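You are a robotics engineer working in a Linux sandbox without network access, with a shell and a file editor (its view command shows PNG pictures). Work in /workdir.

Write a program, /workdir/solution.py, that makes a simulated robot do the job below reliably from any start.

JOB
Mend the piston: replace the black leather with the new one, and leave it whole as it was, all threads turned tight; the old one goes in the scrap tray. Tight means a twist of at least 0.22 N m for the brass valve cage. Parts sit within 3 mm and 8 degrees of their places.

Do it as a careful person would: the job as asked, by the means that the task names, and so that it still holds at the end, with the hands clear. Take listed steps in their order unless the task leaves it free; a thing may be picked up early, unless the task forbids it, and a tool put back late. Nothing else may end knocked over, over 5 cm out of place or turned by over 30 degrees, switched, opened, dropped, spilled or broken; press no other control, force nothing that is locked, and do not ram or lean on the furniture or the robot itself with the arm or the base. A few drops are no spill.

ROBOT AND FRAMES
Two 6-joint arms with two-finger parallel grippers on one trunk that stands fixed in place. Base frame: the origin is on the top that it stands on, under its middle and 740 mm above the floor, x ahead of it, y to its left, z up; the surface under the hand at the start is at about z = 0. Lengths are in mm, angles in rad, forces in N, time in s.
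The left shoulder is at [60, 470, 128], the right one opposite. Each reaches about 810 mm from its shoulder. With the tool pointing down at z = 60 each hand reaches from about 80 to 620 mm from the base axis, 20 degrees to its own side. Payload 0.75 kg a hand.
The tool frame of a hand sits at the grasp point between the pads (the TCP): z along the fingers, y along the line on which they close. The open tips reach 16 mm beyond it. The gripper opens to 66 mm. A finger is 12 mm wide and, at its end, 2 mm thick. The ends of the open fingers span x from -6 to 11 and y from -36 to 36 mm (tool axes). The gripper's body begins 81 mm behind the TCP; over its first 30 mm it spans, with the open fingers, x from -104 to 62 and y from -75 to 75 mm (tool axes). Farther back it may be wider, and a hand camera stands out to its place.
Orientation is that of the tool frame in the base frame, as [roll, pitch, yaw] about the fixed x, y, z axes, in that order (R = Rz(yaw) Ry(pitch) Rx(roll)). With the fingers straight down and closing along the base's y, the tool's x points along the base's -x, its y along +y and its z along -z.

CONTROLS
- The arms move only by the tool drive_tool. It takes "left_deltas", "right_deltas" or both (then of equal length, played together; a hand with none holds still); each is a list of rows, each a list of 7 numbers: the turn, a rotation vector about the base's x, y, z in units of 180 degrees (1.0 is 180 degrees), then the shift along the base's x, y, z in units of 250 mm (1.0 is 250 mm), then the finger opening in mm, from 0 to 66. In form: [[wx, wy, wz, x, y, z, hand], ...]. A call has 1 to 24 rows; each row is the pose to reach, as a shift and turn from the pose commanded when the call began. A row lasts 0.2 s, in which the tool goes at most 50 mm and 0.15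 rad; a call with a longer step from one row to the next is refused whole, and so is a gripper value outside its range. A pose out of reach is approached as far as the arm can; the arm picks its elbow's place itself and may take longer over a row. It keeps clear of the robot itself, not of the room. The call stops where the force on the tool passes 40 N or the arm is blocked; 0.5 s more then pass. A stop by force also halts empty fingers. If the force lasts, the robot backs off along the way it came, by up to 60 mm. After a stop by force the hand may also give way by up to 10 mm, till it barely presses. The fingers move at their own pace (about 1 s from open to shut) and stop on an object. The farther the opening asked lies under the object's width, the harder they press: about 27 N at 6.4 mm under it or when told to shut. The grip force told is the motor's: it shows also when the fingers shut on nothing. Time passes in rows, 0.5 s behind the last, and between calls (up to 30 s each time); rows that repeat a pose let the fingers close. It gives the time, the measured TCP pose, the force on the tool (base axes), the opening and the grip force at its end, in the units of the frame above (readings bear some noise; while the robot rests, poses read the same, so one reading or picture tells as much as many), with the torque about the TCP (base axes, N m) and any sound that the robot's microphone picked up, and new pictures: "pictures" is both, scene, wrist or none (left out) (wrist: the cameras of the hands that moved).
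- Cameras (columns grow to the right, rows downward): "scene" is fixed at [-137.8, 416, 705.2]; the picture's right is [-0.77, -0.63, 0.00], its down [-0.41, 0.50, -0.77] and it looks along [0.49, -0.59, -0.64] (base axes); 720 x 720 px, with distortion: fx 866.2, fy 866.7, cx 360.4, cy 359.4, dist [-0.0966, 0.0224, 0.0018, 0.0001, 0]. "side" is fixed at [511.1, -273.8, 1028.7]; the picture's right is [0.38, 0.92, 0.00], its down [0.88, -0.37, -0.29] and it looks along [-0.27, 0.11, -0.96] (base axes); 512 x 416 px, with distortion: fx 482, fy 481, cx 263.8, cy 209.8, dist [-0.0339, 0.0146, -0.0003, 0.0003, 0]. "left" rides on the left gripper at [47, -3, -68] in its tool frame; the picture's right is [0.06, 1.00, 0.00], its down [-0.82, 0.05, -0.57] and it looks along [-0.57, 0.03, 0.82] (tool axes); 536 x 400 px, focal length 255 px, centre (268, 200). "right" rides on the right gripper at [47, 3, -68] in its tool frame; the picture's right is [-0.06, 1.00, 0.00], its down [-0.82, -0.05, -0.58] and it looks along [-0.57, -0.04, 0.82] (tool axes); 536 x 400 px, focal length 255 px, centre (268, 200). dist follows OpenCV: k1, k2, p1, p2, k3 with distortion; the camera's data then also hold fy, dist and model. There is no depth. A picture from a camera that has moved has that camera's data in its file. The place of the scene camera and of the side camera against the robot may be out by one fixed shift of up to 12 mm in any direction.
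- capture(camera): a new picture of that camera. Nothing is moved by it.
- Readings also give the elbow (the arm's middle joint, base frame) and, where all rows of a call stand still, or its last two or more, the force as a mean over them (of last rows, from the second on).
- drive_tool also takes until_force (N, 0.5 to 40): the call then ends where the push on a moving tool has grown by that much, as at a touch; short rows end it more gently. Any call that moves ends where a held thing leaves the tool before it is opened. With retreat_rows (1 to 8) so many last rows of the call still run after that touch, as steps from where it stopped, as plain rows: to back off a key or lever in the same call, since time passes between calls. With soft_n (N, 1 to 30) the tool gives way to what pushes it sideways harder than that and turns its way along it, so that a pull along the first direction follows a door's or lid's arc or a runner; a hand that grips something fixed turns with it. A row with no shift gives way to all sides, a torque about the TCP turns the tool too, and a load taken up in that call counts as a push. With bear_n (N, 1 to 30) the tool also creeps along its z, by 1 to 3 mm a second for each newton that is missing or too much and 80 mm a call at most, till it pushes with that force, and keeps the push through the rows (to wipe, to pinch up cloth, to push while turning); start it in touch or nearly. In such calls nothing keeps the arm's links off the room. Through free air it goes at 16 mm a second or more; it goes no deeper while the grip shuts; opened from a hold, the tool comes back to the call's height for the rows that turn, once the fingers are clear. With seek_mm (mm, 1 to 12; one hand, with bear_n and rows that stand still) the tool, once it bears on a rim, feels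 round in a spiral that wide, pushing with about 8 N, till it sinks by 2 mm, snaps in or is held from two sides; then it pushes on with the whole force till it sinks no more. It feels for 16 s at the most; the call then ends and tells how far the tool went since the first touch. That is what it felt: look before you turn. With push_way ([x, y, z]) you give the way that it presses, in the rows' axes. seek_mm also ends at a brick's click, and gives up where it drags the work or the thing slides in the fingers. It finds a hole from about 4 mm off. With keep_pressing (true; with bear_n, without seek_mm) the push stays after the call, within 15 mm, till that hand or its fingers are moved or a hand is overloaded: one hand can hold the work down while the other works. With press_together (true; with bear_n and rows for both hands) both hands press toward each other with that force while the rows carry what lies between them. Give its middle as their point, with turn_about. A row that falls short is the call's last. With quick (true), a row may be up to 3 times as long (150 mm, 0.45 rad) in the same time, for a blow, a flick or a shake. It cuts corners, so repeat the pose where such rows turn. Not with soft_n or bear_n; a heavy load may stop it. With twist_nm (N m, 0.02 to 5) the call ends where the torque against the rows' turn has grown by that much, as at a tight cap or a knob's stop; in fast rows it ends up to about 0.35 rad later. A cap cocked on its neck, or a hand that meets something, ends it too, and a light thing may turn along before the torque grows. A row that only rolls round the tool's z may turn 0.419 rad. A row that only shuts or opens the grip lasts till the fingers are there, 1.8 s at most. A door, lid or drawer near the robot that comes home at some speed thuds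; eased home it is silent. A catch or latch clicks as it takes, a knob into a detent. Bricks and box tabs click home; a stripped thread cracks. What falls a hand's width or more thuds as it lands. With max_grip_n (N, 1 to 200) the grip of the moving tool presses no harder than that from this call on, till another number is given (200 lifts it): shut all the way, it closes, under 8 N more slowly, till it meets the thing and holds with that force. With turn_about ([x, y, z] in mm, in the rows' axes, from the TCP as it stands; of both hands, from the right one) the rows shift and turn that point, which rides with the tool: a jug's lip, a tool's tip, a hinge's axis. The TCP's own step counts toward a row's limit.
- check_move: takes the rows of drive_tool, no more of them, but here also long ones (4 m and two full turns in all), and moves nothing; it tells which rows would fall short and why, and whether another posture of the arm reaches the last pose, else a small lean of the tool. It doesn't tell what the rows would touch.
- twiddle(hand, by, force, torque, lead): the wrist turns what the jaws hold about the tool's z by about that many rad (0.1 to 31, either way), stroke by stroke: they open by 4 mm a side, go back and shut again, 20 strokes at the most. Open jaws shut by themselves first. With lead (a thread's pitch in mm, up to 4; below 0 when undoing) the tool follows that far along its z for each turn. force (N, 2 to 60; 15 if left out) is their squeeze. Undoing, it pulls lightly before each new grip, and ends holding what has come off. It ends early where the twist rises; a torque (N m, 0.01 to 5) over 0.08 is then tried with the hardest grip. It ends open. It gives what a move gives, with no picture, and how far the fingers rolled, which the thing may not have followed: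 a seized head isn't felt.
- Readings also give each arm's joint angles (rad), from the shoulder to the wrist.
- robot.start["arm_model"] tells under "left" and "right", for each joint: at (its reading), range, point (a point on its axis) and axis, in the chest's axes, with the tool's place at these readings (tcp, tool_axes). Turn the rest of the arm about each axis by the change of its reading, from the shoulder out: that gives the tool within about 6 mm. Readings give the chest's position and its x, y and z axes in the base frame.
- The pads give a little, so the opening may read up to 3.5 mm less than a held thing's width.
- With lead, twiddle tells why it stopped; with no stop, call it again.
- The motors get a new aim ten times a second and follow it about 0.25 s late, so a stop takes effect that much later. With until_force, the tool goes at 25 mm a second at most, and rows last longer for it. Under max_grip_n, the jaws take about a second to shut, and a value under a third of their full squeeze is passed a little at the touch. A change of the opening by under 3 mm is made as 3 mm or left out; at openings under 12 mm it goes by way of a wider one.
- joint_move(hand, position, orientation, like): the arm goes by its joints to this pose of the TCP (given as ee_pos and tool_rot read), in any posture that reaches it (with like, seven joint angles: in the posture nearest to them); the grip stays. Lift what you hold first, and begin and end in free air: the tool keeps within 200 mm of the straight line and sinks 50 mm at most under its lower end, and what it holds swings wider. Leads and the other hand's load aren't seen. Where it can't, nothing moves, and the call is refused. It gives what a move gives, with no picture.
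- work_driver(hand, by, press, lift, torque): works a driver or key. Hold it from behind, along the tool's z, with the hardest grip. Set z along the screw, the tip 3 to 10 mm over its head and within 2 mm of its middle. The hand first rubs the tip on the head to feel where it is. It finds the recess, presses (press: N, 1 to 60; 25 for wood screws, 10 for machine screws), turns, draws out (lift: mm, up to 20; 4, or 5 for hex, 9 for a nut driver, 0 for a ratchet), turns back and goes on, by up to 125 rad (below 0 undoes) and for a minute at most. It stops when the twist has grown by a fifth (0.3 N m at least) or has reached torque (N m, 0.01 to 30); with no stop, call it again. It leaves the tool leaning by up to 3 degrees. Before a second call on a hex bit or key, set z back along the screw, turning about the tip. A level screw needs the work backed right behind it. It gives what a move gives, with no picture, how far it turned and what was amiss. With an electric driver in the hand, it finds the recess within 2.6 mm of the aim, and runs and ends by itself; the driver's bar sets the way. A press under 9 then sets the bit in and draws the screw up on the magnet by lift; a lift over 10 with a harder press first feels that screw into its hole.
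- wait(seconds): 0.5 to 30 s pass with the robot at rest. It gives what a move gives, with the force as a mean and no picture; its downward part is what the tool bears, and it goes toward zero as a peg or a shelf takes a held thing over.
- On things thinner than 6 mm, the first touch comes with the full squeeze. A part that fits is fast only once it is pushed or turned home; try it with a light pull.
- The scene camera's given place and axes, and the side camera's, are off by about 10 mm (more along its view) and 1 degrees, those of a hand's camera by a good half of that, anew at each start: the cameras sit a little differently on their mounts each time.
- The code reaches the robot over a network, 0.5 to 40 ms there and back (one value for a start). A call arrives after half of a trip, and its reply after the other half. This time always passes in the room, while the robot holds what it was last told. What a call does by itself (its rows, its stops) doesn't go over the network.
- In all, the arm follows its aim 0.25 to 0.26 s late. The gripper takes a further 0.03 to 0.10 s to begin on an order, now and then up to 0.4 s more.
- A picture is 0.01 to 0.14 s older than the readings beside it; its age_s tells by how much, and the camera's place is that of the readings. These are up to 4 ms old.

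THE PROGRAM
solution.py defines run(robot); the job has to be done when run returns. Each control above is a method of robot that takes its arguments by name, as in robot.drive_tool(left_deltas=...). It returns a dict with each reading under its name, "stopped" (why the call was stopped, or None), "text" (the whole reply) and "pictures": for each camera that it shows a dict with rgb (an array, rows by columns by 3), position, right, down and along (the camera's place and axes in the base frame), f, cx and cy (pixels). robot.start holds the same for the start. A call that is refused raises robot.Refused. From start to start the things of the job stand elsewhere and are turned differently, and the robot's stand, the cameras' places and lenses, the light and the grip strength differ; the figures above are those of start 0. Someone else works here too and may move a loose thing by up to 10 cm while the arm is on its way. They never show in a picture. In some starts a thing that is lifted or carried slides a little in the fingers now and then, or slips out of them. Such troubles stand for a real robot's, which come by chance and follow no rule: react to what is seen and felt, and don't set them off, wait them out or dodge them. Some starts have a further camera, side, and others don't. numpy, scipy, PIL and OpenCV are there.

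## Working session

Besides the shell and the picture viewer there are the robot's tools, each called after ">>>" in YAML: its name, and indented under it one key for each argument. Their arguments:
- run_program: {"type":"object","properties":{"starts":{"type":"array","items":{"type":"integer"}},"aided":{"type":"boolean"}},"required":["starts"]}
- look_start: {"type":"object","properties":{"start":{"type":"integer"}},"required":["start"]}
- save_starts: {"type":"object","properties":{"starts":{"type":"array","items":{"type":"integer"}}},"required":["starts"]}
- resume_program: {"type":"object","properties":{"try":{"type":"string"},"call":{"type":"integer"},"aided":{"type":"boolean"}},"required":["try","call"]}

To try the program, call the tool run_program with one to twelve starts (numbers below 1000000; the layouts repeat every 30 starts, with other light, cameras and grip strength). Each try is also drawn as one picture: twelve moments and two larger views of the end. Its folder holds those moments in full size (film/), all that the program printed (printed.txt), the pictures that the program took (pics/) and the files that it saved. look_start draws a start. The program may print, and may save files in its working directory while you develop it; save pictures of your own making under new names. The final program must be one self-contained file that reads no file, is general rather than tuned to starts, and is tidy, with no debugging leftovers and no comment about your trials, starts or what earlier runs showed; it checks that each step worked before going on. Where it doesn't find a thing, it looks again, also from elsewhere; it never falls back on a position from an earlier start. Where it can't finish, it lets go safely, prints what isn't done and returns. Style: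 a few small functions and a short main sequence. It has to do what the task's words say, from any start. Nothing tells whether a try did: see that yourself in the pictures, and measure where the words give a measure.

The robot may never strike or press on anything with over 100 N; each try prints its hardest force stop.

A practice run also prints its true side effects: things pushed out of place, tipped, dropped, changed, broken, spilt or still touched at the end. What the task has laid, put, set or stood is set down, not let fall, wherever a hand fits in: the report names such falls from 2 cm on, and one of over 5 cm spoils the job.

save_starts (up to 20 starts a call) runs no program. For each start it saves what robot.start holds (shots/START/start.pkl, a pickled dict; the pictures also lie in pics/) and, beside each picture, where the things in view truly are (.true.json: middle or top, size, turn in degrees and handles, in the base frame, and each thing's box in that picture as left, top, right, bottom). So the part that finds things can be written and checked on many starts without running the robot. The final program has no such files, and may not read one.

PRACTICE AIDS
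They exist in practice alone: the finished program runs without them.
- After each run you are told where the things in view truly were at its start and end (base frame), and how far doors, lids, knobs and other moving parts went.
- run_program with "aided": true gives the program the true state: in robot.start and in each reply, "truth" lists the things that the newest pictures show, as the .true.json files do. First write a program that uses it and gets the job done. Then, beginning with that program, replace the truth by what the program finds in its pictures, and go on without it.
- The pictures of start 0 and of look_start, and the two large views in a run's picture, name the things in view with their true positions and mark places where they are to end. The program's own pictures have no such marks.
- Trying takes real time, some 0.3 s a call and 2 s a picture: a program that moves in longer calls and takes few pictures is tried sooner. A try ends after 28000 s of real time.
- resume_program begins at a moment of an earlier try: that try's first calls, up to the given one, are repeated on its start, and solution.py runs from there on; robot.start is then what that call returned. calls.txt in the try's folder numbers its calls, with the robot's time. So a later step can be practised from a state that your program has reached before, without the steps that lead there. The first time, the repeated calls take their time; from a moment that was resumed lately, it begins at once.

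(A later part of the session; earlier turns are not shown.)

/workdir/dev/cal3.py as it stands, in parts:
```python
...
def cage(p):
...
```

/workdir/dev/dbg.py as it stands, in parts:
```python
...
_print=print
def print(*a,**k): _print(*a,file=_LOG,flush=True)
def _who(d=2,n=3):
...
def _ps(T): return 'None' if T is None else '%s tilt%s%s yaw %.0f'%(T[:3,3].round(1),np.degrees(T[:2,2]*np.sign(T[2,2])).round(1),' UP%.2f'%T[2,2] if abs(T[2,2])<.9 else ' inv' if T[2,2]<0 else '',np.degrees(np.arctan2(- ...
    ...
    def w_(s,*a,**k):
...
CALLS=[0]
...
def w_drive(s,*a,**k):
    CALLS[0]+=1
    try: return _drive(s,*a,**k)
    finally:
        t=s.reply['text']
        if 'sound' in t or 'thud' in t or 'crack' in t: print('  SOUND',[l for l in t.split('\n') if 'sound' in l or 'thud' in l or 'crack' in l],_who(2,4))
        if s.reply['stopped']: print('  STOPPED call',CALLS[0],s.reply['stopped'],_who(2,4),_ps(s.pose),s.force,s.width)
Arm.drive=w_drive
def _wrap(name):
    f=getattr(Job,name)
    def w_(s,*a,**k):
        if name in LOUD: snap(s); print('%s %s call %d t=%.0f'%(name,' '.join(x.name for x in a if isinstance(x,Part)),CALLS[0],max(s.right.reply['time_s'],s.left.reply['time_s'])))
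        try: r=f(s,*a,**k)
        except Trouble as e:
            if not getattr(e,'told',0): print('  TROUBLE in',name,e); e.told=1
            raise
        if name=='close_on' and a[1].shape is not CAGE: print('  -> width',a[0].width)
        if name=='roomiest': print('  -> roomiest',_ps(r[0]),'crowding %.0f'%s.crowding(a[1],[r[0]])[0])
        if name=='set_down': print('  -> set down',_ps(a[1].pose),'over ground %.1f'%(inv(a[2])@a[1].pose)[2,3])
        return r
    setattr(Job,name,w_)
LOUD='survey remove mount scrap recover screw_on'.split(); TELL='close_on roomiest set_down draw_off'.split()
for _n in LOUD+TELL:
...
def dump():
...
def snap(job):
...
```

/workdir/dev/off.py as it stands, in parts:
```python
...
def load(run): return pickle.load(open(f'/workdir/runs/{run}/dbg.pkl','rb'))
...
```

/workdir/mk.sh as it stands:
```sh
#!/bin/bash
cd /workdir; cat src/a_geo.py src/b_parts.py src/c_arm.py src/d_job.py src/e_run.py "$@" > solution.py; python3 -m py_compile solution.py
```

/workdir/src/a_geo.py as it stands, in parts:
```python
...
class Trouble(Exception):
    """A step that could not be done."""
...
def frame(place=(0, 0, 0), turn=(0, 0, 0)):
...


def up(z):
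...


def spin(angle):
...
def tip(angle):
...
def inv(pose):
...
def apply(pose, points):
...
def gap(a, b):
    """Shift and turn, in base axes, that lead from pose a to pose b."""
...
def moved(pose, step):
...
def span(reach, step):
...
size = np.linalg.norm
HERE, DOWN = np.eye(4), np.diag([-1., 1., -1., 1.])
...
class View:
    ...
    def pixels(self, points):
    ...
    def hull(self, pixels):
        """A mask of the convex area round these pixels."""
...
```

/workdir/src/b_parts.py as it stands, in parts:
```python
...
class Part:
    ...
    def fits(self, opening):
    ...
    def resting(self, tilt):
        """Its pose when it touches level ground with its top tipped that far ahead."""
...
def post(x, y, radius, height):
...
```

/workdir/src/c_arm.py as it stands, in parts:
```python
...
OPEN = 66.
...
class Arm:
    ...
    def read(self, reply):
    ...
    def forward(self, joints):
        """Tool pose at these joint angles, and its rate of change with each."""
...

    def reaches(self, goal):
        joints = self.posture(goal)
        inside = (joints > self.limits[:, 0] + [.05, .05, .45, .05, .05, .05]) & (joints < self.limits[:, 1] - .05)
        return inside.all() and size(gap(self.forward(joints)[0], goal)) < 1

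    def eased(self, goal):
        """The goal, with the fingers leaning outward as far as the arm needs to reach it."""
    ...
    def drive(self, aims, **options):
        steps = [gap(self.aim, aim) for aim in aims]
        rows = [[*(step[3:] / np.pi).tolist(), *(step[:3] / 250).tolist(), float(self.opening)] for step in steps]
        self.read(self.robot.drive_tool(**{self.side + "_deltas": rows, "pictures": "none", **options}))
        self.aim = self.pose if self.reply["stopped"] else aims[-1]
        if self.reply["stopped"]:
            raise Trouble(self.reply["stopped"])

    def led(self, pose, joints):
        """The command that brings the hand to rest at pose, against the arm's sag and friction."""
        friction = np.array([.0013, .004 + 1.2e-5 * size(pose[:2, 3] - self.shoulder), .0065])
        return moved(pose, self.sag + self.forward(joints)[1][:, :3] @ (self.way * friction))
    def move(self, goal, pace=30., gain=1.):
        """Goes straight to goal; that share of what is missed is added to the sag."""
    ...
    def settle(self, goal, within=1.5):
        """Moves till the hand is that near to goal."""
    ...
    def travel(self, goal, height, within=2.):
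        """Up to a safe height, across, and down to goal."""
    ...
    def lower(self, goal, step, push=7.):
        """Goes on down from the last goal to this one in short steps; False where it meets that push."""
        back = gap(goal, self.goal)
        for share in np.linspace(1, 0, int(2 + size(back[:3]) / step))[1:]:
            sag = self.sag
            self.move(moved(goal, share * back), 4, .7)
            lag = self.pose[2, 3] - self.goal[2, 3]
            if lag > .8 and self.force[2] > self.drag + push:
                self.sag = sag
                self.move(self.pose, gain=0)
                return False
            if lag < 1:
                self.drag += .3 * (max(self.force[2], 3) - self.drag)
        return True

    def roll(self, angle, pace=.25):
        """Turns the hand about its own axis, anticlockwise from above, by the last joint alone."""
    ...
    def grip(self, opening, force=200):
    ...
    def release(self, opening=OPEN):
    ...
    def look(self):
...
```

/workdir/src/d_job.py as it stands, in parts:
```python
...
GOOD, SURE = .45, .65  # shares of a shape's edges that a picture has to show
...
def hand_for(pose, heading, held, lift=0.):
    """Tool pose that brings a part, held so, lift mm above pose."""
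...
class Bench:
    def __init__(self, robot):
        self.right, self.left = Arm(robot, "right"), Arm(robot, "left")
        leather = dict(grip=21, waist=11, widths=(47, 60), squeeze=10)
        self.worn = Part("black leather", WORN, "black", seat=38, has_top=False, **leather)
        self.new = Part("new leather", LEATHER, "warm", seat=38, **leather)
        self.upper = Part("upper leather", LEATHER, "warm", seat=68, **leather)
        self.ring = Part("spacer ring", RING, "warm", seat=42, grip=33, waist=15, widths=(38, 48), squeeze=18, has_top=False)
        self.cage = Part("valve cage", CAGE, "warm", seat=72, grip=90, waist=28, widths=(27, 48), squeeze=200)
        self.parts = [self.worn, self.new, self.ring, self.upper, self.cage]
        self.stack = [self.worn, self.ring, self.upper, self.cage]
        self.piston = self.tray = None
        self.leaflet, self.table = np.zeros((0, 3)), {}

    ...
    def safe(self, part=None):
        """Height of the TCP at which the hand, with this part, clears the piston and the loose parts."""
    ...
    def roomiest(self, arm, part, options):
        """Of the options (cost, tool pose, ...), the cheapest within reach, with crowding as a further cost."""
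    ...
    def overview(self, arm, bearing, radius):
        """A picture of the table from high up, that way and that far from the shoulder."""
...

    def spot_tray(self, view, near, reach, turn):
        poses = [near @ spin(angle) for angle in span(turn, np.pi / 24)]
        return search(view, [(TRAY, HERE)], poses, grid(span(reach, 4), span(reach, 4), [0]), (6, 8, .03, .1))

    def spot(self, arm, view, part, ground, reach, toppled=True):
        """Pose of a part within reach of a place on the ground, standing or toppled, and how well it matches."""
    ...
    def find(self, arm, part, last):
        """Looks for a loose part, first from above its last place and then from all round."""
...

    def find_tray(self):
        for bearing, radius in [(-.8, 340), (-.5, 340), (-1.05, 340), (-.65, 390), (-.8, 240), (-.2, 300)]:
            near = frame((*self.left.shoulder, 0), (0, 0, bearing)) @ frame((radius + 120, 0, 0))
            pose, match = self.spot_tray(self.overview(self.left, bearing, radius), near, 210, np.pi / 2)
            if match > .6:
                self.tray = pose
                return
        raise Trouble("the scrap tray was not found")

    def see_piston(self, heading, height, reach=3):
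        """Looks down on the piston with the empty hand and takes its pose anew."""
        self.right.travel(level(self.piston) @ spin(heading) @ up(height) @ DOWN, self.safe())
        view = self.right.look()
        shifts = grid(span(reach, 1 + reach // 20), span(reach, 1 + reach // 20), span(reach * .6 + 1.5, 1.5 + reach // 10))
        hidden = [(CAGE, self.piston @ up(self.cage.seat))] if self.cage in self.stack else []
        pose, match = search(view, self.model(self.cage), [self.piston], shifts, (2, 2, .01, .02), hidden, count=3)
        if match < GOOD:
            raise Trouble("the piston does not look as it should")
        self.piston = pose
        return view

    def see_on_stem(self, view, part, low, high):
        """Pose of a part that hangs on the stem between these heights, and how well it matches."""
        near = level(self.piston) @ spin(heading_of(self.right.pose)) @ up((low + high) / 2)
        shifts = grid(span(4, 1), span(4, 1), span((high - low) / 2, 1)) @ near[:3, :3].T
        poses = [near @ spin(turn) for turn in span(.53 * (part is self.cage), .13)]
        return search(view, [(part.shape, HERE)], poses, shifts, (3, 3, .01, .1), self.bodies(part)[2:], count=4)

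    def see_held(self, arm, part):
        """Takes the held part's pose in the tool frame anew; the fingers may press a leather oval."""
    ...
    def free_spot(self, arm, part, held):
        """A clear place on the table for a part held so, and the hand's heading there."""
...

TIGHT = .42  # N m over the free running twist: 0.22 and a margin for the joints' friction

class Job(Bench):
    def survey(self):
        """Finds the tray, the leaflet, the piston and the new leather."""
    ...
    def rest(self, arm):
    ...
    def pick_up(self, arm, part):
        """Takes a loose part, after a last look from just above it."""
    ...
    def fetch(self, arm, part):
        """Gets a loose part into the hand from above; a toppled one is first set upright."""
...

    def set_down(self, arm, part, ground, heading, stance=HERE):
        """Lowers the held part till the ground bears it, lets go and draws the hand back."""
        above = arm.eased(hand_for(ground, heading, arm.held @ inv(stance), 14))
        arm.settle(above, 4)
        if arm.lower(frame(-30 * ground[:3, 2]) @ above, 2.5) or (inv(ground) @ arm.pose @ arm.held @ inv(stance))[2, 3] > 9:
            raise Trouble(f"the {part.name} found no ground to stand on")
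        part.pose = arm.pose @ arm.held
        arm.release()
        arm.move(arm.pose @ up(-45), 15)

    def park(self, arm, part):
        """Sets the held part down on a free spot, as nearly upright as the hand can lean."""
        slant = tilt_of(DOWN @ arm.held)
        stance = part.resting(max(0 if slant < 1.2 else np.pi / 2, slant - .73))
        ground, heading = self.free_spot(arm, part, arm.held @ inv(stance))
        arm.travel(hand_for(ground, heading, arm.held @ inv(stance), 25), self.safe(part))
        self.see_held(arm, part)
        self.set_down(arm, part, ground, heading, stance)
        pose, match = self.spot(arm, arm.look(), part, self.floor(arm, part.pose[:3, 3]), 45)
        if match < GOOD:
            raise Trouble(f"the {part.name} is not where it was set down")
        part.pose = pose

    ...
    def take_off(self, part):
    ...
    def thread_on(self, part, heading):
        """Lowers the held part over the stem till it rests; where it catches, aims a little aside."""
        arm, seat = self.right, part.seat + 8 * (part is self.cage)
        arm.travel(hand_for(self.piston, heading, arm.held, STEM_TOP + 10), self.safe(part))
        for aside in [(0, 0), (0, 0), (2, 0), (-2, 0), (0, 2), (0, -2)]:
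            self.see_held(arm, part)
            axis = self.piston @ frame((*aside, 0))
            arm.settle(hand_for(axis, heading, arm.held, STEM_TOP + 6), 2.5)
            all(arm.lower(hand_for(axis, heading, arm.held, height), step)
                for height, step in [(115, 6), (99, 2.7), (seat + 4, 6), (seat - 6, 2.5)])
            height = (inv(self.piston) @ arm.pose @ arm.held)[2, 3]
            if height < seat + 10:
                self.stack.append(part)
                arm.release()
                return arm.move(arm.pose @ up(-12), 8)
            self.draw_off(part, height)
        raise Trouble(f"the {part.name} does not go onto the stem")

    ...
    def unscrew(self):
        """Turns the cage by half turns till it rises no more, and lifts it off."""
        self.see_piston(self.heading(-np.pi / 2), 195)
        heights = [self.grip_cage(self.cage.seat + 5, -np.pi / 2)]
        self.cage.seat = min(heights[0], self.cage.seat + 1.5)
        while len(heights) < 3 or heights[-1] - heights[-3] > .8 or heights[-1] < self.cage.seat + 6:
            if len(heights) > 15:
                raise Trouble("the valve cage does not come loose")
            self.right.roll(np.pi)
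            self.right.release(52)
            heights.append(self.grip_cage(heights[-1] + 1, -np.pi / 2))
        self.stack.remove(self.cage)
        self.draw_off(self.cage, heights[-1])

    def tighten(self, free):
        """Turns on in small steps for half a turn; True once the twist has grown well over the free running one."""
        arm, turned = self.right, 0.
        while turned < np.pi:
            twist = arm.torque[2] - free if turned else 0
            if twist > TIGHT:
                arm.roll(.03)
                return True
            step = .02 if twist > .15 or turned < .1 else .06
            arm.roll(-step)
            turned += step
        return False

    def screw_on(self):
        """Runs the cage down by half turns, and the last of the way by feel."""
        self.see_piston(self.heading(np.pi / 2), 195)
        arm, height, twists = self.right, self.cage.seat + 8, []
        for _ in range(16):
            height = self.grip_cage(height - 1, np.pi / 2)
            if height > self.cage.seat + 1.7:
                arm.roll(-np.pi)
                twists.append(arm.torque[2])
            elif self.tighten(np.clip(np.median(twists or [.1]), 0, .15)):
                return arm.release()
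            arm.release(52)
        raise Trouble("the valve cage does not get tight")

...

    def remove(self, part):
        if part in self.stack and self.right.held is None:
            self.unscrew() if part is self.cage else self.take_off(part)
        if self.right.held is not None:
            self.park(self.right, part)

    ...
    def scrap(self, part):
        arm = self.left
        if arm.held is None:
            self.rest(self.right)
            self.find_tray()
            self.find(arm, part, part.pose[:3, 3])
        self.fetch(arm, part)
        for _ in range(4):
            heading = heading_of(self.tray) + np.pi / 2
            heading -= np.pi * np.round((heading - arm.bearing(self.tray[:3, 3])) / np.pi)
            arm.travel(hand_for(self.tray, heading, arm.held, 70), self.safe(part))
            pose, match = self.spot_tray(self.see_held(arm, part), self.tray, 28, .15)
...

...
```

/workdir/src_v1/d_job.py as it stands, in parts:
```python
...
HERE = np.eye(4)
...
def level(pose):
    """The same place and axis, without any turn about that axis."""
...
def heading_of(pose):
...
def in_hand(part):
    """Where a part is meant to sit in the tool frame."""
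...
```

```bash
cd /workdir && for s in 0 1 3 11 13; do echo $s: $(grep "see_on_stem" runs/022_start$s/log.txt | sed 's/.*see_on_stem<\([a-z]\).*m=\([0-9.]*\).*h=\([0-9.]*\).*/\1\3/'); grep -c "trying again" runs/022_start$s/log.txt; grep "STOPPED\|TROUBLE\|SOUND\|spot<find<pick" runs/022_start$s/log.txt | cut -c1-140 | head -5; done; grep -h "contact thread_on\|see_held<thread" runs/022_start{0,1,3,11}/log.txt | sed 's/.*see_held<thread_on<mount//' | cut -c1-150; python3 - <<'EOF'
import pickle
D=pickle.load(open('/workdir/runs/022_start0/dbg.pkl','rb'))
print([t for t in D['views'][50]['truth'] if 'cage' in t['name']])
EOF
```

```text
0: g71.5 g72.6 g73.7 g74.7 g75.8 g76.5 g77.6 g78.7 g79.4 g79.5 g79.6 m38.2 m42.0 m68.0 g80.6 g79.7 g78.9 g77.7 g76.7 g75.3 g74.7 g73.7 g72.5 m72.1
1
  TROUBLE in set_down the black leather found no ground to stand on
1: g72.0 g72.7 g73.8 g74.8 g75.7 g76.9 g77.8 g78.7 g79.7 g79.9 g79.8 m39.0 m43.6 m68.3 g80.4 g79.3 g78.5 g77.3 g76.5 g75.4 g74.1 g73.5 g72.3 m71.8
3
  STOPPED call 305 stopped in row 4 (right hand): the held thing left the tool; the commanded pose is now the measured one move<pick_up<fetc
  TROUBLE in mount stopped in row 4 (right hand): the held thing left the tool; the commanded pose is now the measured one
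  TROUBLE in set_down the black leather found no ground to stand on
  TROUBLE in set_down the black leather found no ground to stand on
3: g72.5 g73.2 g74.3 g75.2 g76.3 g77.2 g78.1 g79.3 g80.1 g80.2 g80.3 m38.9 m44.3 r47.4 m43.6 m68.1 g79.9 g79.2 g78.1 g77.3 g76.2 g74.9 g74.1 g73.3 g72.1 m71.6
6
  TROUBLE in mount the spacer ring is not on its seat
  TROUBLE in set_down the black leather found no ground to stand on
  TROUBLE in set_down the black leather found no ground to stand on
  TROUBLE in set_down the black leather found no ground to stand on
  TROUBLE in set_down the black leather found no ground to stand on
11: g71.6 g72.8 g73.7 g74.8 g75.6 g76.4 g77.7 g78.4 g79.4 g79.7 g79.8 m38.7 m43.4 m68.2 g80.2 g79.3 g78.4 g77.3 g76.4 g75.5 g74.4 g73.3 g72.5 m71.2
5
  [63/v54] spot<find<pick_up m=0.68 [127.1  -5.8 -13.4] tilt[-0.7 -0.3] yaw 0 stances [0.68, 0, 0] 0.3s
  [65/v56] spot<find<pick_up m=0.66 [126.8  -6.  -12.7] tilt[-0.4 -0.3] yaw -0 stances [0.66, 0, 0] 0.3s
  TROUBLE in scrap a place is out of reach
  TROUBLE in scrap a place is out of reach
  TROUBLE in scrap a place is out of reach
13: g71.8 g72.9 g73.9 g74.7 g75.8 g76.9 g77.9 g78.9 g79.9 g79.6 m38.1 m39.5 r41.0
5
  STOPPED call 290 stopped in row 1 (right hand): the held thing left the tool; the commanded pose is now the measured one move<travel<threa
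  TROUBLE in mount stopped in row 1 (right hand): the held thing left the tool; the commanded pose is now the measured one
  TROUBLE in mount the piston does not look as it should
  [48/v41] spot<find<pick_up m=0.75 [ 148.5 -313.6   14.9] tilt[-8.2 56.6] UP0.05 yaw 98 stances [0.45, 0, 0.75] 7.8s
  STOPPED call 364 stopped in row 6 (right hand): the force on the tool passed its limit at 40 N (the readings are from after the stop); the
 m=0.78 [ 298.3 -120.   139.4] tilt[-0.6  0.1] yaw 21 held [-0.9  0.  20.3] tilt[0.1 0.1] inv yaw 0 oval 0.025 0.4s
  contact thread_on<mount z=56.4 goal z=52.3
 m=0.85 [ 296.5 -123.   141.1] tilt[-1.3  0.1] yaw 22 held [ 0.1 -0.1 30.8] tilt[-0.2 -0.4] inv yaw 0 oval 0.000 0.2s
  contact thread_on<mount z=72.5 goal z=67.8
 m=0.78 [ 299.  -120.7  138.9] tilt[-0.9  1.1] yaw 21 held [-0.3  0.  21.8] tilt[-0.3 -0.3] inv yaw 0 oval 0.025 0.4s
  contact thread_on<mount z=88.9 goal z=85.1
 m=0.78 [ 295.5 -122.7  139.7] tilt[0.1 1.3] yaw 22 held [-0.7  0.2 89. ] tilt[0.3 0.1] inv yaw 0 oval 0.000 0.2s
  contact thread_on<mount z=169.4 goal z=163.7
 m=0.81 [ 297.  -118.7  139.3] tilt[-1.1 -0.2] yaw 22 held [-0.1  0.1 20.7] tilt[-0.1  0.8] inv yaw -0 oval 0.025 0.4s
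  contact thread_on<mount z=58.1 goal z=53.4
 m=0.83 [ 298.6 -119.8  138.8] tilt[-1.9  0.1] yaw 21 held [-0.2 -0.1 32.3] tilt[-0.7 -0.2] inv yaw -0 oval 0.000 0.2s
  contact thread_on<mount z=74.3 goal z=68.6
 m=0.79 [ 299.  -120.8  135.6] tilt[1.3 1.5] yaw 21 held [ 0.8 -0.1 23.6] tilt[ 1.9 -0. ] inv yaw -0 oval 0.025 0.4s
  contact thread_on<mount z=90.4 goal z=85.8
 m=0.77 [ 296.1 -119.7  140.1] tilt[ 0.2 -0.5] yaw 21 held [ 0.7  0.5 88.5] tilt[0.1 0.4] inv yaw 0 oval 0.000 0.2s
  contact thread_on<mount z=168.6 goal z=163.3
 m=0.72 [237.5 -63.6 136.6] tilt[ 1.4 -0.2] yaw 32 held [ 2.3  0.1 20.3] tilt[ 1.2 -0.2] inv yaw -0 oval 0.050 0.5s
 m=0.77 [239.5 -64.7 137.6] tilt[ 1.  -2.7] yaw 32 held [ 2.7  0.2 31. ] tilt[-0.1  0.2] inv yaw 0 oval 0.000 0.2s
  contact thread_on<mount z=70.7 goal z=65.7
 m=0.72 [242.3 -63.5 136.9] tilt[ 0.5 -2.6] yaw 32 held [-0.7  0.  21.7] tilt[-0.4 -0.3] inv yaw 0 oval 0.025 0.4s
  contact thread_on<mount z=87.5 goal z=82.3
 m=0.71 [237.  -63.2 139.8] tilt[ 0.5 -1.5] yaw 32 held [ 2.1 -0.3 87.7] tilt[ 0.1 -0.3] inv yaw -0 oval 0.000 0.2s
  contact thread_on<mount z=166.6 goal z=161.8
 m=0.76 [ 198.8 -119.   135.4] tilt[-1.5  0.7] yaw 34 held [-0.3 -0.2 22. ] tilt[-0.4 -0. ] inv yaw 0 oval 0.025 0.4s
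  contact thread_on<mount z=56.9 goal z=52.6
 m=0.85 [ 198.1 -119.   138.5] tilt[-2.4  0.9] yaw 34 held [-0.2 -0.2 31.8] tilt[-0.4 -0.9] inv yaw -0 oval 0.000 0.2s
  contact thread_on<mount z=71.7 goal z=66.5
 m=0.76 [ 199.2 -120.3  134.6] tilt[-0.5 -0.2] yaw 34 held [ 1.5 -0.1 21.2] tilt[0.  0.4] inv yaw 0 oval 0.025 0.4s
  contact thread_on<mount z=86.5 goal z=81.7
 m=0.73 [ 200.4 -119.3  142. ] tilt[-0.8 -0.5] yaw 34 held [-2.7 -0.  86.1] tilt[-0.4  0. ] inv yaw -0 oval 0.000 0.2s
  contact thread_on<mount z=164.6 goal z=158.7
[{'name': 'brass valve cage', 'centre': [295.0, -120.0, 116.0], 'size': [45.0, 45.0, 89.0], 'yaw': -136.0, 'tilt': 0, 'foot_top_z': [72.0, 161.0]}]
```

```bash
cd /workdir && python3 - <<'EOF'
p='/workdir/src/c_arm.py'; s=open(p).read()
s=s.replace('''        inside = (joints > self.limits[:, 0] + [.05, .05, .45, .05, .05, .05]) & (joints < self.limits[:, 1] - .05)
        return inside.all() and size(gap(self.forward(joints)[0], goal)) < 1''','''        inside = (joints > self.limits[:, 0] + .05) & (joints < self.limits[:, 1] - .05)
        return inside.all() and min(joints[[2, 4]]) > .48 and size(gap(self.forward(joints)[0], goal)) < 1''')
s=s.replace('''    def reaches(self, goal):
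''','''    def reaches(self, goal):
        """Whether the arm gets there within its limits, with elbow and wrist still bent."""
''')
s=s.replace('''        self.aim = self.pose if self.reply["stopped"] else aims[-1]
        if self.reply["stopped"]:
            raise Trouble(self.reply["stopped"])
''','''        self.aim = self.pose if self.reply["stopped"] else aims[-1]
        if self.reply["stopped"]:
            raise Trouble(self.reply["stopped"])
        if "out of reach" in self.reply["text"] or size(gap(self.pose, self.aim)[:3]) > 50:
            self.aim = moved(self.pose, self.sag)
            raise Trouble("a move fell short")
''')
s=s.replace('''        for _ in range(4):
            self.move(goal)
''','''        for _ in range(4):
            self.move(goal, 16)
''')
s=s.replace('''            if lag > .8 and self.force[2] > self.drag + push:
''','''            if lag > .8 and self.force[2] > self.drag + push * (1 if lag < 2.5 else .5):
''')
open(p,'w').write(s)

p='/workdir/src/d_job.py'; s=open(p).read()
s=s.replace("seat=42, grip=33,","seat=42, grip=34,")
s=s.replace('''    def spot_tray(self, view, near, reach, turn):
        poses''','''    def spot_tray(self, view, near, reach, turn):
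        """Pose of the tray near a place, and how well it matches."""
        if self.left.held is not None:
            view.free *= 1 - view.hull(view.pixels(apply(self.left.pose @ self.left.held, post(0, 0, 33, 20))))
        poses''')
a=s.index('    def find_tray(self):'); b=s.index('    def see_piston(')
s=s[:a]+'''    def find_tray(self):
        for bearing, radius in [(-.8, 340), (-.5, 340), (-1.05, 340), (-.65, 390), (-.8, 240), (-.2, 300)]:
            near = frame((*self.left.shoulder, 0), (0, 0, bearing)) @ frame((radius + 120, 0, 0))
            pose, match = self.spot_tray(self.overview(self.left, bearing, radius), near, 230, np.pi / 2)
            if match > .7:
                self.tray = frame((*pose[:2, 3], 0), (0, 0, heading_of(pose)))
                return
        raise Trouble("the scrap tray was not found")

    def tray_heading(self):
        """The left hand's heading in which the fingers open along the tray's long side."""
        heading = heading_of(self.tray) + np.pi / 2
        return heading - np.pi * np.round((heading - self.left.bearing(self.tray[:3, 3])) / np.pi)

    def see_tray(self):
        """Looks down on the tray from close by and takes its pose anew."""
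        for _ in range(4):
            self.left.travel(level(self.tray) @ spin(self.tray_heading()) @ frame((-10, 0, 150)) @ DOWN, self.safe(self.worn), 5)
            view, last = self.left.look(), self.tray
            pose, match = self.spot_tray(view, last, 110, .55)
            if match < .6:
                self.find_tray()
                continue
            self.tray = pose
            if size(gap(last, pose)[:3]) < 35:
                return view
        raise Trouble("the scrap tray is not seen clearly")

'''+s[b:]
a=s.index('    def set_down(self'); b=s.index('    def park(self')
s=s[:a]+'''    def set_down(self, arm, part, ground, heading, stance=HERE):
        """Lowers the held part till the ground bears it, lets go and draws the hand back."""
        above = arm.eased(hand_for(ground, heading, arm.held @ inv(stance), 14))
        arm.lower(above, 6) and arm.lower(frame(-21 * ground[:3, 2]) @ above, 2.5)
        if (inv(ground) @ arm.pose @ inv(above) @ ground)[2, 3] > -5:
            raise Trouble(f"the {part.name} met something on its way down")
        part.pose = arm.pose @ arm.held
        arm.release()
        arm.move(arm.pose @ up(-45), 15)

'''+s[b:]
s=s.replace("if (inv(ground) @ arm.pose @ inv(above) @ ground)[2, 3] > -5:","if arm.pose[2, 3] > above[2, 3] - 5:")
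s=s.replace('''            all(arm.lower(hand_for(axis, heading, arm.held, height), step)
                for height, step in [(115, 6), (99, 2.7), (seat + 4, 6), (seat - 6, 2.5)])
''','''            lowest = seat - 2 + max(0, part.grip - arm.held[2, 3])
            for height, step in [(115, 6), (99, 2.7), (lowest + 6, 6), (lowest, 2)]:
                if not arm.lower(hand_for(axis, heading, arm.held, height), step):
                    break
''')
s=s.replace('''            if height < seat + 10:
                self.stack.append(part)
                arm.release()
                return arm.move(arm.pose @ up(-12), 8)
''','''            if height < seat + 12:
                self.stack.append(part)
                arm.release(min(OPEN, arm.width + (6 if part is self.ring else 20)))
                arm.move(arm.pose @ up(-14), 7)
                return arm.release()
''')
s=s.replace('''        self.cage.seat = min(heights[0], self.cage.seat + 1.5)
''','')
a=s.index('    def tighten(self'); b=s.index('    def screw_on(self')
s=s[:a]+'''    def tighten(self, free):
        """Turns on in small steps for half a turn; True once the twist has grown well over the free running one."""
        arm, turned, twists = self.right, 0., [0., 0.]
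        while turned < np.pi or (twists[-1] > .2 and turned < np.pi + .3):
            step = .02 if twists[-1] > .17 or turned < .1 else .05
            arm.roll(-step)
            turned += step
            twists.append(arm.torque[2] - free)
            if twists[-1] > TIGHT and twists[-2] > TIGHT / 2:
                arm.roll(.03)
                return True
        return False

'''+s[b:]
s=s.replace("self.cage.seat + 1.7:","self.cage.seat + 2:").replace("TIGHT = .42 ","TIGHT = .48 ")
a=s.index('    def remove(self')
s=s[:a]+'''    def lift_off(self, part):
        if part is self.cage:
            self.unscrew()
        else:
            self.take_off(part)

    def remove(self, part):
        if part in self.stack:
            self.lift_off(part)
        if self.right.held is not None:
            self.park(self.right, part)

    def mount(self, part):
        if part not in self.stack:
            self.fetch(self.right, part)
            self.thread_on(part, self.heading())
        if part is self.cage:
            self.screw_on()
        view = self.see_piston(self.heading(), 195 if part is self.cage else 150)
        pose, match = self.see_on_stem(view, part, part.seat - 4, part.seat + 6)
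        if match < GOOD:
            raise Trouble(f"the {part.name} is not seen on the piston")
        if (inv(self.piston) @ pose)[2, 3] > part.seat + (1.8 if part is self.cage else 4):
            self.lift_off(part)
            raise Trouble(f"the {part.name} did not reach its seat")

    def scrap(self, part):
        arm = self.left
        if arm.held is None:
            self.rest(self.right)
            self.see_tray()
            self.find(arm, part, part.pose[:3, 3])
        self.fetch(arm, part)
        self.see_tray()
        arm.settle(arm.eased(hand_for(self.tray, self.tray_heading(), arm.held, 45)), 3)
        self.see_held(arm, part)
        self.set_down(arm, part, self.tray @ up(4), self.tray_heading())
        pose, match = self.spot(arm, self.see_tray(), part, self.tray @ up(4), 45)
        if match < GOOD or (abs((inv(self.tray) @ pose)[:3, 3]) > [50, 35, 25]).any():
            raise Trouble(f"the {part.name} is not seen in the tray")
        self.rest(arm)

    def is_on_stem(self, part):
        """Looks whether the part sits on the piston, and notes it."""
        self.stack = [other for other in self.stack if other is not part] + [part]
        pose, match = self.see_on_stem(self.see_piston(self.heading(), 195), part, part.seat - 3, part.seat + 9)
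        if match < GOOD + .08 or abs((inv(self.piston) @ pose)[2, 3] - part.seat - 3) > 8:
            self.stack.remove(part)
        return part in self.stack

    def recover(self, arm, part):
        """Backs away after a failed step and finds out where the part is."""
        last = arm.pose[:3, 3] if part.pose is None else part.pose[:3, 3]
        if arm.held is None or part in self.stack or not part.fits(arm.grip(0, part.squeeze)):
            arm.release()
        arm.move(arm.eased(arm.pose @ up(-np.clip(self.safe(part) - arm.pose[2, 3], 0, 110))), 8)
        if arm.held is None:
            part.pose = None
            near = part in self.stack or (arm is self.right and size(last[:2] - self.piston[:2, 3]) < 80)
            if not (near and self.is_on_stem(part)):
                self.find(arm, part, last)

    def insist(self, step, arm, part):
        for _ in range(6):
            try:
                return step(part)
            except Trouble as trouble:
                print(f"{trouble}; trying again")
                self.recover(arm, part)
        raise Trouble(f"six tries with the {part.name} failed")
'''
open(p,'w').write(s)
p='/workdir/dev/dbg.py'; s=open(p).read()
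s=s.replace("        if s.reply['stopped']: print(","        if 'out of reach' in t: print('  SHORT call',CALLS[0],[l for l in t.split('\\n') if 'out of reach' in l],_who(2,4),_ps(s.pose),s.joints)\n        if s.reply['stopped']: print(")
s=s.replace("    setattr(Job,name,w_)\nLOUD","    w_.__name__=name; setattr(Job,name,w_)\nLOUD")
open(p,'w').write(s)
EOF
cat > dev/x1.py <<'EOF'

_run=run
START=int(os.getcwd().split('start')[-1])
def truth(a,name): return [(t['centre'],t['tilt']) for t in a.reply.get('truth') or [] if t['name']==name and 'centre' in t]
def lay(job,part,slant,tilt):
    """practice: grips a part at a slant and lays it down tilted"""
    a=job.right; real=job.grasp_for
    def g(arm,p):
        b=arm.bearing(p.pose[:3,3]); pose=level(p.pose)
        return job.roomiest(arm,p,[(4*abs(t),pose@spin(b+t)@inv(p.in_hand(slant)),p.in_hand(slant)) for t in span(2.5,.175)])
    job.grasp_for=g; job.pick_up(a,part); del job.grasp_for
    st=part.resting(tilt); ground,heading=job.free_spot(a,part,a.held@inv(st))
    a.travel(hand_for(ground,heading,a.held@inv(st),25),job.safe(part)); job.see_held(a,part); job.set_down(a,part,ground,heading,st)
    print('LAID',CALLS[0]); snap(job); job.find(a,part,part.pose[:3,3]); print('TRUTH',truth(a,'brass valve cage' if part is job.cage else 'new leather'))
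def flips(robot):
    job=Job(robot); job.survey(); a=job.right; part=job.new; rng=np.random.default_rng(START)
    for i in range(3):
        job.insist(lambda p: job.fetch(a,p),a,part)
        ground,heading=job.free_spot(a,part,a.held)
        a.travel(hand_for(ground,heading,a.held,rng.uniform(120,170))@tip(rng.uniform(.7,.9)),job.safe(part))
        last=a.pose[:3,3]; a.release(); print('DROPPED',i,'call',CALLS[0]); snap(job)
        job.find(a,part,last); print('TRUTH',truth(a,'new leather'))
def topple(robot):
    job=Job(robot); job.survey(); a=job.right; part=job.cage
    job.insist(job.remove,a,part)
    for i in range(2):
        lay(job,part,.7,1.4)
        job.insist(lambda p: job.fetch(a,p),a,part); print('FETCHED'); job.park(a,part)
def run(robot):
    import traceback
    try: MODES.get(START,_run)(robot)
    except Exception: print(traceback.format_exc())
    finally: dump(); _print(open('log.txt').read()[-150:])
MODES={4:flips,19:flips,28:topple,2:topple}
EOF
./mk.sh dev/dbg.py dev/x1.py
```

```text
(no output)
```

>>> run_program:
  starts: [4,19,28,2,3,11,13,18,22,20]
  aided: true

```text
start 4: the program ran to its end; ended at 179 s after 106 calls; force stops 0; side effects: none; picture: runs/024_start4/film.png
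truly, at the start (base frame, mm): piston body middle [345.0, -70.0, 61.0], turned -90.0 degrees; new leather middle [261.0, -259.0, 9.0], turned 66.0 degrees; brass spacer ring middle [345.0, -70.0, 55.0], turned -90.0 degrees; new leather middle [345.0, -70.0, 77.0], turned -90.0 degrees; brass poppet middle [345.0, -70.0, 109.0], turned -90.0 degrees; brass valve cage middle [345.0, -70.0, 116.0], turned -90.0 degrees; black leather middle [345.0, -70.0, 47.0], turned -90.0 degrees; scrap tray top [515.0, 182.0, 4.0], turned 15.0 degrees; piston leaflet middle [557.0, -179.0, 133.0], turned -88.0 degrees; scrap tray middle [515.0, 182.0, 15.0], turned -75.0 degrees
truly, at the end (base frame, mm): piston body middle [345.0, -70.0, 61.0], turned -90.0 degrees; new leather middle [164.0, -116.0, 9.0], turned -34.0 degrees; brass spacer ring middle [345.0, -70.0, 55.0], turned -90.0 degrees; new leather middle [345.0, -70.0, 77.0], turned -90.0 degrees; brass poppet middle [345.0, -70.0, 109.0], turned -90.0 degrees; brass valve cage middle [345.0, -70.0, 116.0], turned -90.0 degrees; black leather middle [345.0, -70.0, 47.0], turned -90.0 degrees; scrap tray top [515.0, 182.0, 4.0], turned 15.0 degrees
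 m=0.89 [ 164.7 -125.4   10.2] tilt[-2.   0.7] inv yaw -0 stances [0.67, 0.89, 0] 0.3s
TRUTH [([164.0, -116.0, 9.0], 180), ([345.0, -70.0, 77.0], 0)]

start 19: the program ran to its end; ended at 181 s after 106 calls; force stops 0; side effects: none; picture: runs/024_start19/film.png
truly, at the start (base frame, mm): piston body middle [345.0, -170.0, 61.0], turned -90.0 degrees; new leather middle [369.0, -343.0, 9.0], turned 142.0 degrees; brass spacer ring middle [345.0, -170.0, 55.0], turned -90.0 degrees; new leather middle [345.0, -170.0, 77.0], turned -90.0 degrees; brass poppet middle [345.0, -170.0, 109.0], turned -90.0 degrees; brass valve cage middle [345.0, -170.0, 116.0], turned -90.0 degrees; black leather middle [345.0, -170.0, 47.0], turned -90.0 degrees; scrap tray top [345.0, 134.0, 4.0], turned 27.0 degrees; scrap tray middle [345.0, 134.0, 15.0], turned -63.0 degrees; piston leaflet middle [557.0, -364.0, 133.0], turned -95.0 degrees
truly, at the end (base frame, mm): piston body middle [345.0, -170.0, 61.0], turned -90.0 degrees; new leather middle [223.0, -197.0, 9.0], turned -44.0 degrees; brass spacer ring middle [345.0, -170.0, 55.0], turned -90.0 degrees; new leather middle [345.0, -170.0, 77.0], turned -90.0 degrees; brass poppet middle [345.0, -170.0, 109.0], turned -90.0 degrees; brass valve cage middle [345.0, -170.0, 116.0], turned -90.0 degrees; black leather middle [345.0, -170.0, 47.0], turned -90.0 degrees; scrap tray top [345.0, 134.0, 4.0], turned 27.0 degrees; scrap tray middle [345.0, 134.0, 15.0], turned -63.0 degrees
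flips m=0.69 [ 237.5 -202.6   -6.1] tilt[-0.4 -0.8] yaw -0 stances [0.69, 0.62, 0] 0.4s
TRUTH [([223.0, -197.0, 9.0], 0), ([345.0, -170.0, 77.0], 0)]

start 28: the program ran to its end; ended at 341 s after 174 calls; force stops 0; side effects: none; picture: runs/024_start28/film.png
truly, at the start (base frame, mm): piston body middle [245.0, -170.0, 61.0], turned -90.0 degrees; new leather middle [337.0, -74.0, 9.0], turned -11.0 degrees; brass spacer ring middle [245.0, -170.0, 55.0], turned -90.0 degrees; new leather middle [245.0, -170.0, 77.0], turned -90.0 degrees; brass poppet middle [245.0, -170.0, 109.0], turned -90.0 degrees; brass valve cage middle [245.0, -170.0, 116.0], turned -90.0 degrees; black leather middle [245.0, -170.0, 47.0], turned -90.0 degrees; scrap tray top [379.0, 89.0, 4.0], turned 19.0 degrees; piston leaflet middle [502.0, -356.0, 133.0], turned -89.0 degrees
truly, at the end (base frame, mm): piston body middle [245.0, -170.0, 61.0], turned -88.0 degrees; new leather middle [337.0, -74.0, 9.0], turned -11.0 degrees; brass spacer ring middle [245.0, -170.0, 55.0], turned -88.0 degrees; new leather middle [245.0, -170.0, 77.0], turned -88.0 degrees; brass poppet middle [245.0, -170.0, 109.0], turned -88.0 degrees; brass valve cage middle [80.0, -220.0, 22.0], turned 69.0 degrees; black leather middle [245.0, -170.0, 47.0], turned -88.0 degrees; scrap tray top [379.0, 89.0, 4.0], turned 19.0 degrees; scrap tray middle [379.0, 89.0, 15.0], turned -71.0 degrees
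Refused: row 11 steps farther than a row can; nothing moved

start 2: the program ran to its end; ended at 307 s after 162 calls; force stops 0; side effects: piston cage is still touched; picture: runs/024_start2/film.png
truly, at the start (base frame, mm): piston body middle [295.0, -120.0, 61.0], turned -90.0 degrees; new leather middle [199.0, -260.0, 9.0], turned -61.0 degrees; brass spacer ring middle [295.0, -120.0, 55.0], turned -90.0 degrees; new leather middle [295.0, -120.0, 77.0], turned -90.0 degrees; brass poppet middle [295.0, -120.0, 109.0], turned -90.0 degrees; brass valve cage middle [295.0, -120.0, 116.0], turned -90.0 degrees; black leather middle [295.0, -120.0, 47.0], turned -90.0 degrees; scrap tray top [458.0, 167.0, 4.0], turned 14.0 degrees; scrap tray middle [458.0, 167.0, 15.0], turned -76.0 degrees; piston leaflet middle [510.0, -450.0, 133.0], turned -90.0 degrees
truly, at the end (base frame, mm): piston body middle [295.0, -120.0, 61.0], turned -89.0 degrees; new leather middle [199.0, -260.0, 9.0], turned -61.0 degrees; brass spacer ring middle [295.0, -121.0, 55.0], turned -89.0 degrees; new leather middle [295.0, -120.0, 77.0], turned -89.0 degrees; brass poppet middle [295.0, -119.0, 109.0], turned -97.0 degrees; brass valve cage middle [76.0, -203.0, 38.0], turned -56.0 degrees; black leather middle [295.0, -121.0, 47.0], turned -89.0 degrees; scrap tray top [458.0, 167.0, 4.0], turned 14.0 degrees; scrap tray middle [458.0, 167.0, 15.0], turned -76.0 degrees
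.py", line 749, in see_held
    raise Trouble(f"the {part.name} is not seen in the hand")
<run_path>.Trouble: the valve cage is not seen in the hand

start 3: the program ran to its end; ended at 1072 s after 749 calls; force stops 0; side effects: none; picture: runs/024_start3/film.png
truly, at the start (base frame, mm): piston body middle [245.0, -70.0, 61.0], turned -90.0 degrees; new leather middle [178.0, -248.0, 9.0], turned -153.0 degrees; brass spacer ring middle [245.0, -70.0, 55.0], turned -90.0 degrees; new leather middle [245.0, -70.0, 77.0], turned -90.0 degrees; brass poppet middle [245.0, -70.0, 109.0], turned -90.0 degrees; brass valve cage middle [245.0, -70.0, 116.0], turned -90.0 degrees; black leather middle [245.0, -70.0, 47.0], turned -90.0 degrees; scrap tray top [382.0, 135.0, 4.0], turned 4.0 degrees; scrap tray middle [382.0, 135.0, 15.0], turned -86.0 degrees; piston leaflet middle [480.0, -298.0, 133.0], turned -88.0 degrees
truly, at the end (base frame, mm): piston body middle [245.0, -70.0, 61.0], turned -93.0 degrees; new leather middle [245.0, -69.0, 47.0], turned 178.0 degrees; brass spacer ring middle [245.0, -70.0, 55.0], turned -163.0 degrees; new leather middle [245.0, -70.0, 77.0], turned -86.0 degrees; brass poppet middle [245.0, -71.0, 109.0], turned -90.0 degrees; brass valve cage middle [245.0, -70.0, 116.0], turned -72.0 degrees; black leather middle [378.0, 128.0, 13.0], turned 49.0 degrees; scrap tray top [384.0, 131.0, 4.0], turned 4.0 degrees; piston leaflet middle [480.0, -298.0, 133.0], turned -88.0 degrees; scrap tray middle [384.0, 131.0, 15.0], turned -86.0 degrees
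=0.74 [372.8 124.2   5.4] tilt[1.7 2.1] yaw -84 stances [0.74, 0, 0] 0.1s
The piston is mended and tight, and the black leather is in the scrap tray.

start 11: the program ran to its end; ended at 944 s after 620 calls; force stops 0; side effects: none; picture: runs/024_start11/film.png
truly, at the start (base frame, mm): piston body middle [195.0, -120.0, 61.0], turned -90.0 degrees; new leather middle [117.0, -317.0, 9.0], turned 80.0 degrees; brass spacer ring middle [195.0, -120.0, 55.0], turned -90.0 degrees; new leather middle [195.0, -120.0, 77.0], turned -90.0 degrees; brass poppet middle [195.0, -120.0, 109.0], turned -90.0 degrees; brass valve cage middle [195.0, -120.0, 116.0], turned -90.0 degrees; black leather middle [195.0, -120.0, 47.0], turned -90.0 degrees; scrap tray top [413.0, 164.0, 4.0], turned -13.0 degrees; piston leaflet middle [402.0, -250.0, 133.0], turned -110.0 degrees; scrap tray middle [413.0, 164.0, 15.0], turned -103.0 degrees
truly, at the end (base frame, mm): piston body middle [195.0, -120.0, 61.0], turned -93.0 degrees; new leather middle [195.0, -120.0, 47.0], turned 46.0 degrees; brass spacer ring middle [195.0, -120.0, 55.0], turned -78.0 degrees; new leather middle [195.0, -120.0, 77.0], turned -88.0 degrees; brass poppet middle [194.0, -120.0, 109.0], turned -92.0 degrees; brass valve cage middle [195.0, -120.0, 116.0], turned -120.0 degrees; black leather middle [409.0, 167.0, 13.0], turned -18.0 degrees; scrap tray top [413.0, 165.0, 4.0], turned -13.0 degrees; piston leaflet middle [402.0, -250.0, 133.0], turned -110.0 degrees; scrap tray middle [413.0, 165.0, 15.0], turned -103.0 degrees
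65 [404.7 173.1   2.4] tilt[ 3.2 -0.3] yaw -101 stances [0.65, 0, 0] 0.1s
The piston is mended and tight, and the black leather is in the scrap tray.

start 13: the program ran to its end; ended at 921 s after 623 calls; force stops 0; side effects: none; picture: runs/024_start13/film.png
truly, at the start (base frame, mm): piston body middle [245.0, -170.0, 61.0], turned -90.0 degrees; new leather middle [285.0, -344.0, 9.0], turned -177.0 degrees; brass spacer ring middle [245.0, -170.0, 55.0], turned -90.0 degrees; new leather middle [245.0, -170.0, 77.0], turned -90.0 degrees; brass poppet middle [245.0, -170.0, 109.0], turned -90.0 degrees; brass valve cage middle [245.0, -170.0, 116.0], turned -90.0 degrees; black leather middle [245.0, -170.0, 47.0], turned -90.0 degrees; scrap tray top [454.0, 153.0, 4.0], turned -22.0 degrees; piston leaflet middle [470.0, -342.0, 133.0], turned -95.0 degrees
truly, at the end (base frame, mm): piston body middle [245.0, -170.0, 61.0], turned -92.0 degrees; new leather middle [246.0, -170.0, 47.0], turned 117.0 degrees; brass spacer ring middle [245.0, -170.0, 55.0], turned -85.0 degrees; new leather middle [245.0, -169.0, 77.0], turned -106.0 degrees; brass poppet middle [245.0, -170.0, 109.0], turned -95.0 degrees; brass valve cage middle [245.0, -170.0, 116.0], turned -77.0 degrees; black leather middle [147.0, -74.0, 9.0], turned -53.0 degrees; scrap tray top [454.0, 153.0, 4.0], turned -22.0 degrees; piston leaflet middle [470.0, -342.0, 133.0], turned -95.0 degrees; scrap tray middle [454.0, 153.0, 15.0], turned -112.0 degrees
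recover black leather call 622 t=920
  TROUBLE in recover a place is out of reach
Stopped: a place is out of reach. Not done: scrap the black leather

start 18: the program ran to its end; ended at 1068 s after 732 calls; force stops 0; side effects: none; picture: runs/024_start18/film.png
truly, at the start (base frame, mm): piston body middle [345.0, -120.0, 61.0], turned -90.0 degrees; new leather middle [182.0, -177.0, 9.0], turned 89.0 degrees; brass spacer ring middle [345.0, -120.0, 55.0], turned -90.0 degrees; new leather middle [345.0, -120.0, 77.0], turned -90.0 degrees; brass poppet middle [345.0, -120.0, 109.0], turned -90.0 degrees; brass valve cage middle [345.0, -120.0, 116.0], turned -90.0 degrees; black leather middle [345.0, -120.0, 47.0], turned -90.0 degrees; scrap tray top [528.0, 84.0, 4.0], turned 1.0 degrees; piston leaflet middle [587.0, -363.0, 133.0], turned -92.0 degrees; scrap tray middle [528.0, 84.0, 15.0], turned -89.0 degrees
truly, at the end (base frame, mm): piston body middle [345.0, -120.0, 61.0], turned -92.0 degrees; new leather middle [345.0, -120.0, 47.0], turned 57.0 degrees; brass spacer ring middle [345.0, -120.0, 55.0], turned -97.0 degrees; new leather middle [345.0, -120.0, 77.0], turned -111.0 degrees; brass poppet middle [345.0, -119.0, 109.0], turned -90.0 degrees; brass valve cage middle [345.0, -120.0, 116.0], turned -21.0 degrees; black leather middle [531.0, 92.0, 13.0], turned 45.0 degrees; scrap tray top [527.0, 88.0, 4.0], turned 1.0 degrees; piston leaflet middle [587.0, -363.0, 133.0], turned -92.0 degrees
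.72 [531.1  91.5   4.5] tilt[-0.1 -0.4] yaw -87 stances [0.72, 0, 0] 0.1s
The piston is mended and tight, and the black leather is in the scrap tray.

start 22: the program ran to its end; ended at 1022 s after 684 calls; force stops 0; side effects: none; picture: runs/024_start22/film.png
truly, at the start (base frame, mm): piston body middle [345.0, -120.0, 61.0], turned -90.0 degrees; new leather middle [170.0, -180.0, 9.0], turned 57.0 degrees; brass spacer ring middle [345.0, -120.0, 55.0], turned -90.0 degrees; new leather middle [345.0, -120.0, 77.0], turned -90.0 degrees; brass poppet middle [345.0, -120.0, 109.0], turned -90.0 degrees; brass valve cage middle [345.0, -120.0, 116.0], turned -90.0 degrees; black leather middle [345.0, -120.0, 47.0], turned -90.0 degrees; scrap tray top [557.0, 138.0, 4.0], turned 39.0 degrees; piston leaflet middle [573.0, -239.0, 133.0], turned -80.0 degrees; scrap tray middle [557.0, 138.0, 15.0], turned -51.0 degrees
truly, at the end (base frame, mm): piston body middle [345.0, -120.0, 61.0], turned -92.0 degrees; new leather middle [345.0, -121.0, 47.0], turned -98.0 degrees; brass spacer ring middle [346.0, -120.0, 55.0], turned -93.0 degrees; new leather middle [346.0, -120.0, 77.0], turned -92.0 degrees; brass poppet middle [344.0, -120.0, 109.0], turned -92.0 degrees; brass valve cage middle [345.0, -120.0, 116.0], turned 108.0 degrees; black leather middle [564.0, 141.0, 13.0], turned 20.0 degrees; scrap tray top [556.0, 140.0, 4.0], turned 38.0 degrees; piston leaflet middle [573.0, -239.0, 133.0], turned -80.0 degrees
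ecover black leather call 682 t=1018
  TROUBLE in recover a place is out of reach
Stopped: a place is out of reach. Not done: scrap the black leather

start 20: the program ran to its end; ended at 1244 s after 765 calls; force stops 0; side effects: none; picture: runs/024_start20/film.png
truly, at the start (base frame, mm): piston body middle [245.0, -170.0, 61.0], turned -90.0 degrees; new leather middle [211.0, -376.0, 9.0], turned -48.0 degrees; brass spacer ring middle [245.0, -170.0, 55.0], turned -90.0 degrees; new leather middle [245.0, -170.0, 77.0], turned -90.0 degrees; brass poppet middle [245.0, -170.0, 109.0], turned -90.0 degrees; brass valve cage middle [245.0, -170.0, 116.0], turned -90.0 degrees; black leather middle [245.0, -170.0, 47.0], turned -90.0 degrees; scrap tray top [456.0, 147.0, 4.0], turned -18.0 degrees; piston leaflet middle [410.0, -546.0, 133.0], turned -78.0 degrees; scrap tray middle [456.0, 147.0, 15.0], turned -108.0 degrees
truly, at the end (base frame, mm): piston body middle [245.0, -170.0, 61.0], turned -92.0 degrees; new leather middle [245.0, -171.0, 47.0], turned -74.0 degrees; brass spacer ring middle [245.0, -171.0, 55.0], turned -93.0 degrees; new leather middle [245.0, -170.0, 77.0], turned -94.0 degrees; brass poppet middle [245.0, -170.0, 109.0], turned -92.0 degrees; brass valve cage middle [245.0, -170.0, 116.0], turned -109.0 degrees; black leather middle [306.0, -3.0, 9.0], turned -52.0 degrees; scrap tray top [456.0, 147.0, 4.0], turned -18.0 degrees; piston leaflet middle [410.0, -546.0, 133.0], turned -78.0 degrees; scrap tray middle [456.0, 147.0, 15.0], turned -108.0 degrees
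30.8   8.   -3.4] tilt[-0.1 -0.9] yaw 0 stances [0.81, 0, 0] 0.3s
Stopped: six tries with the black leather failed. Not done: scrap the black leather
```

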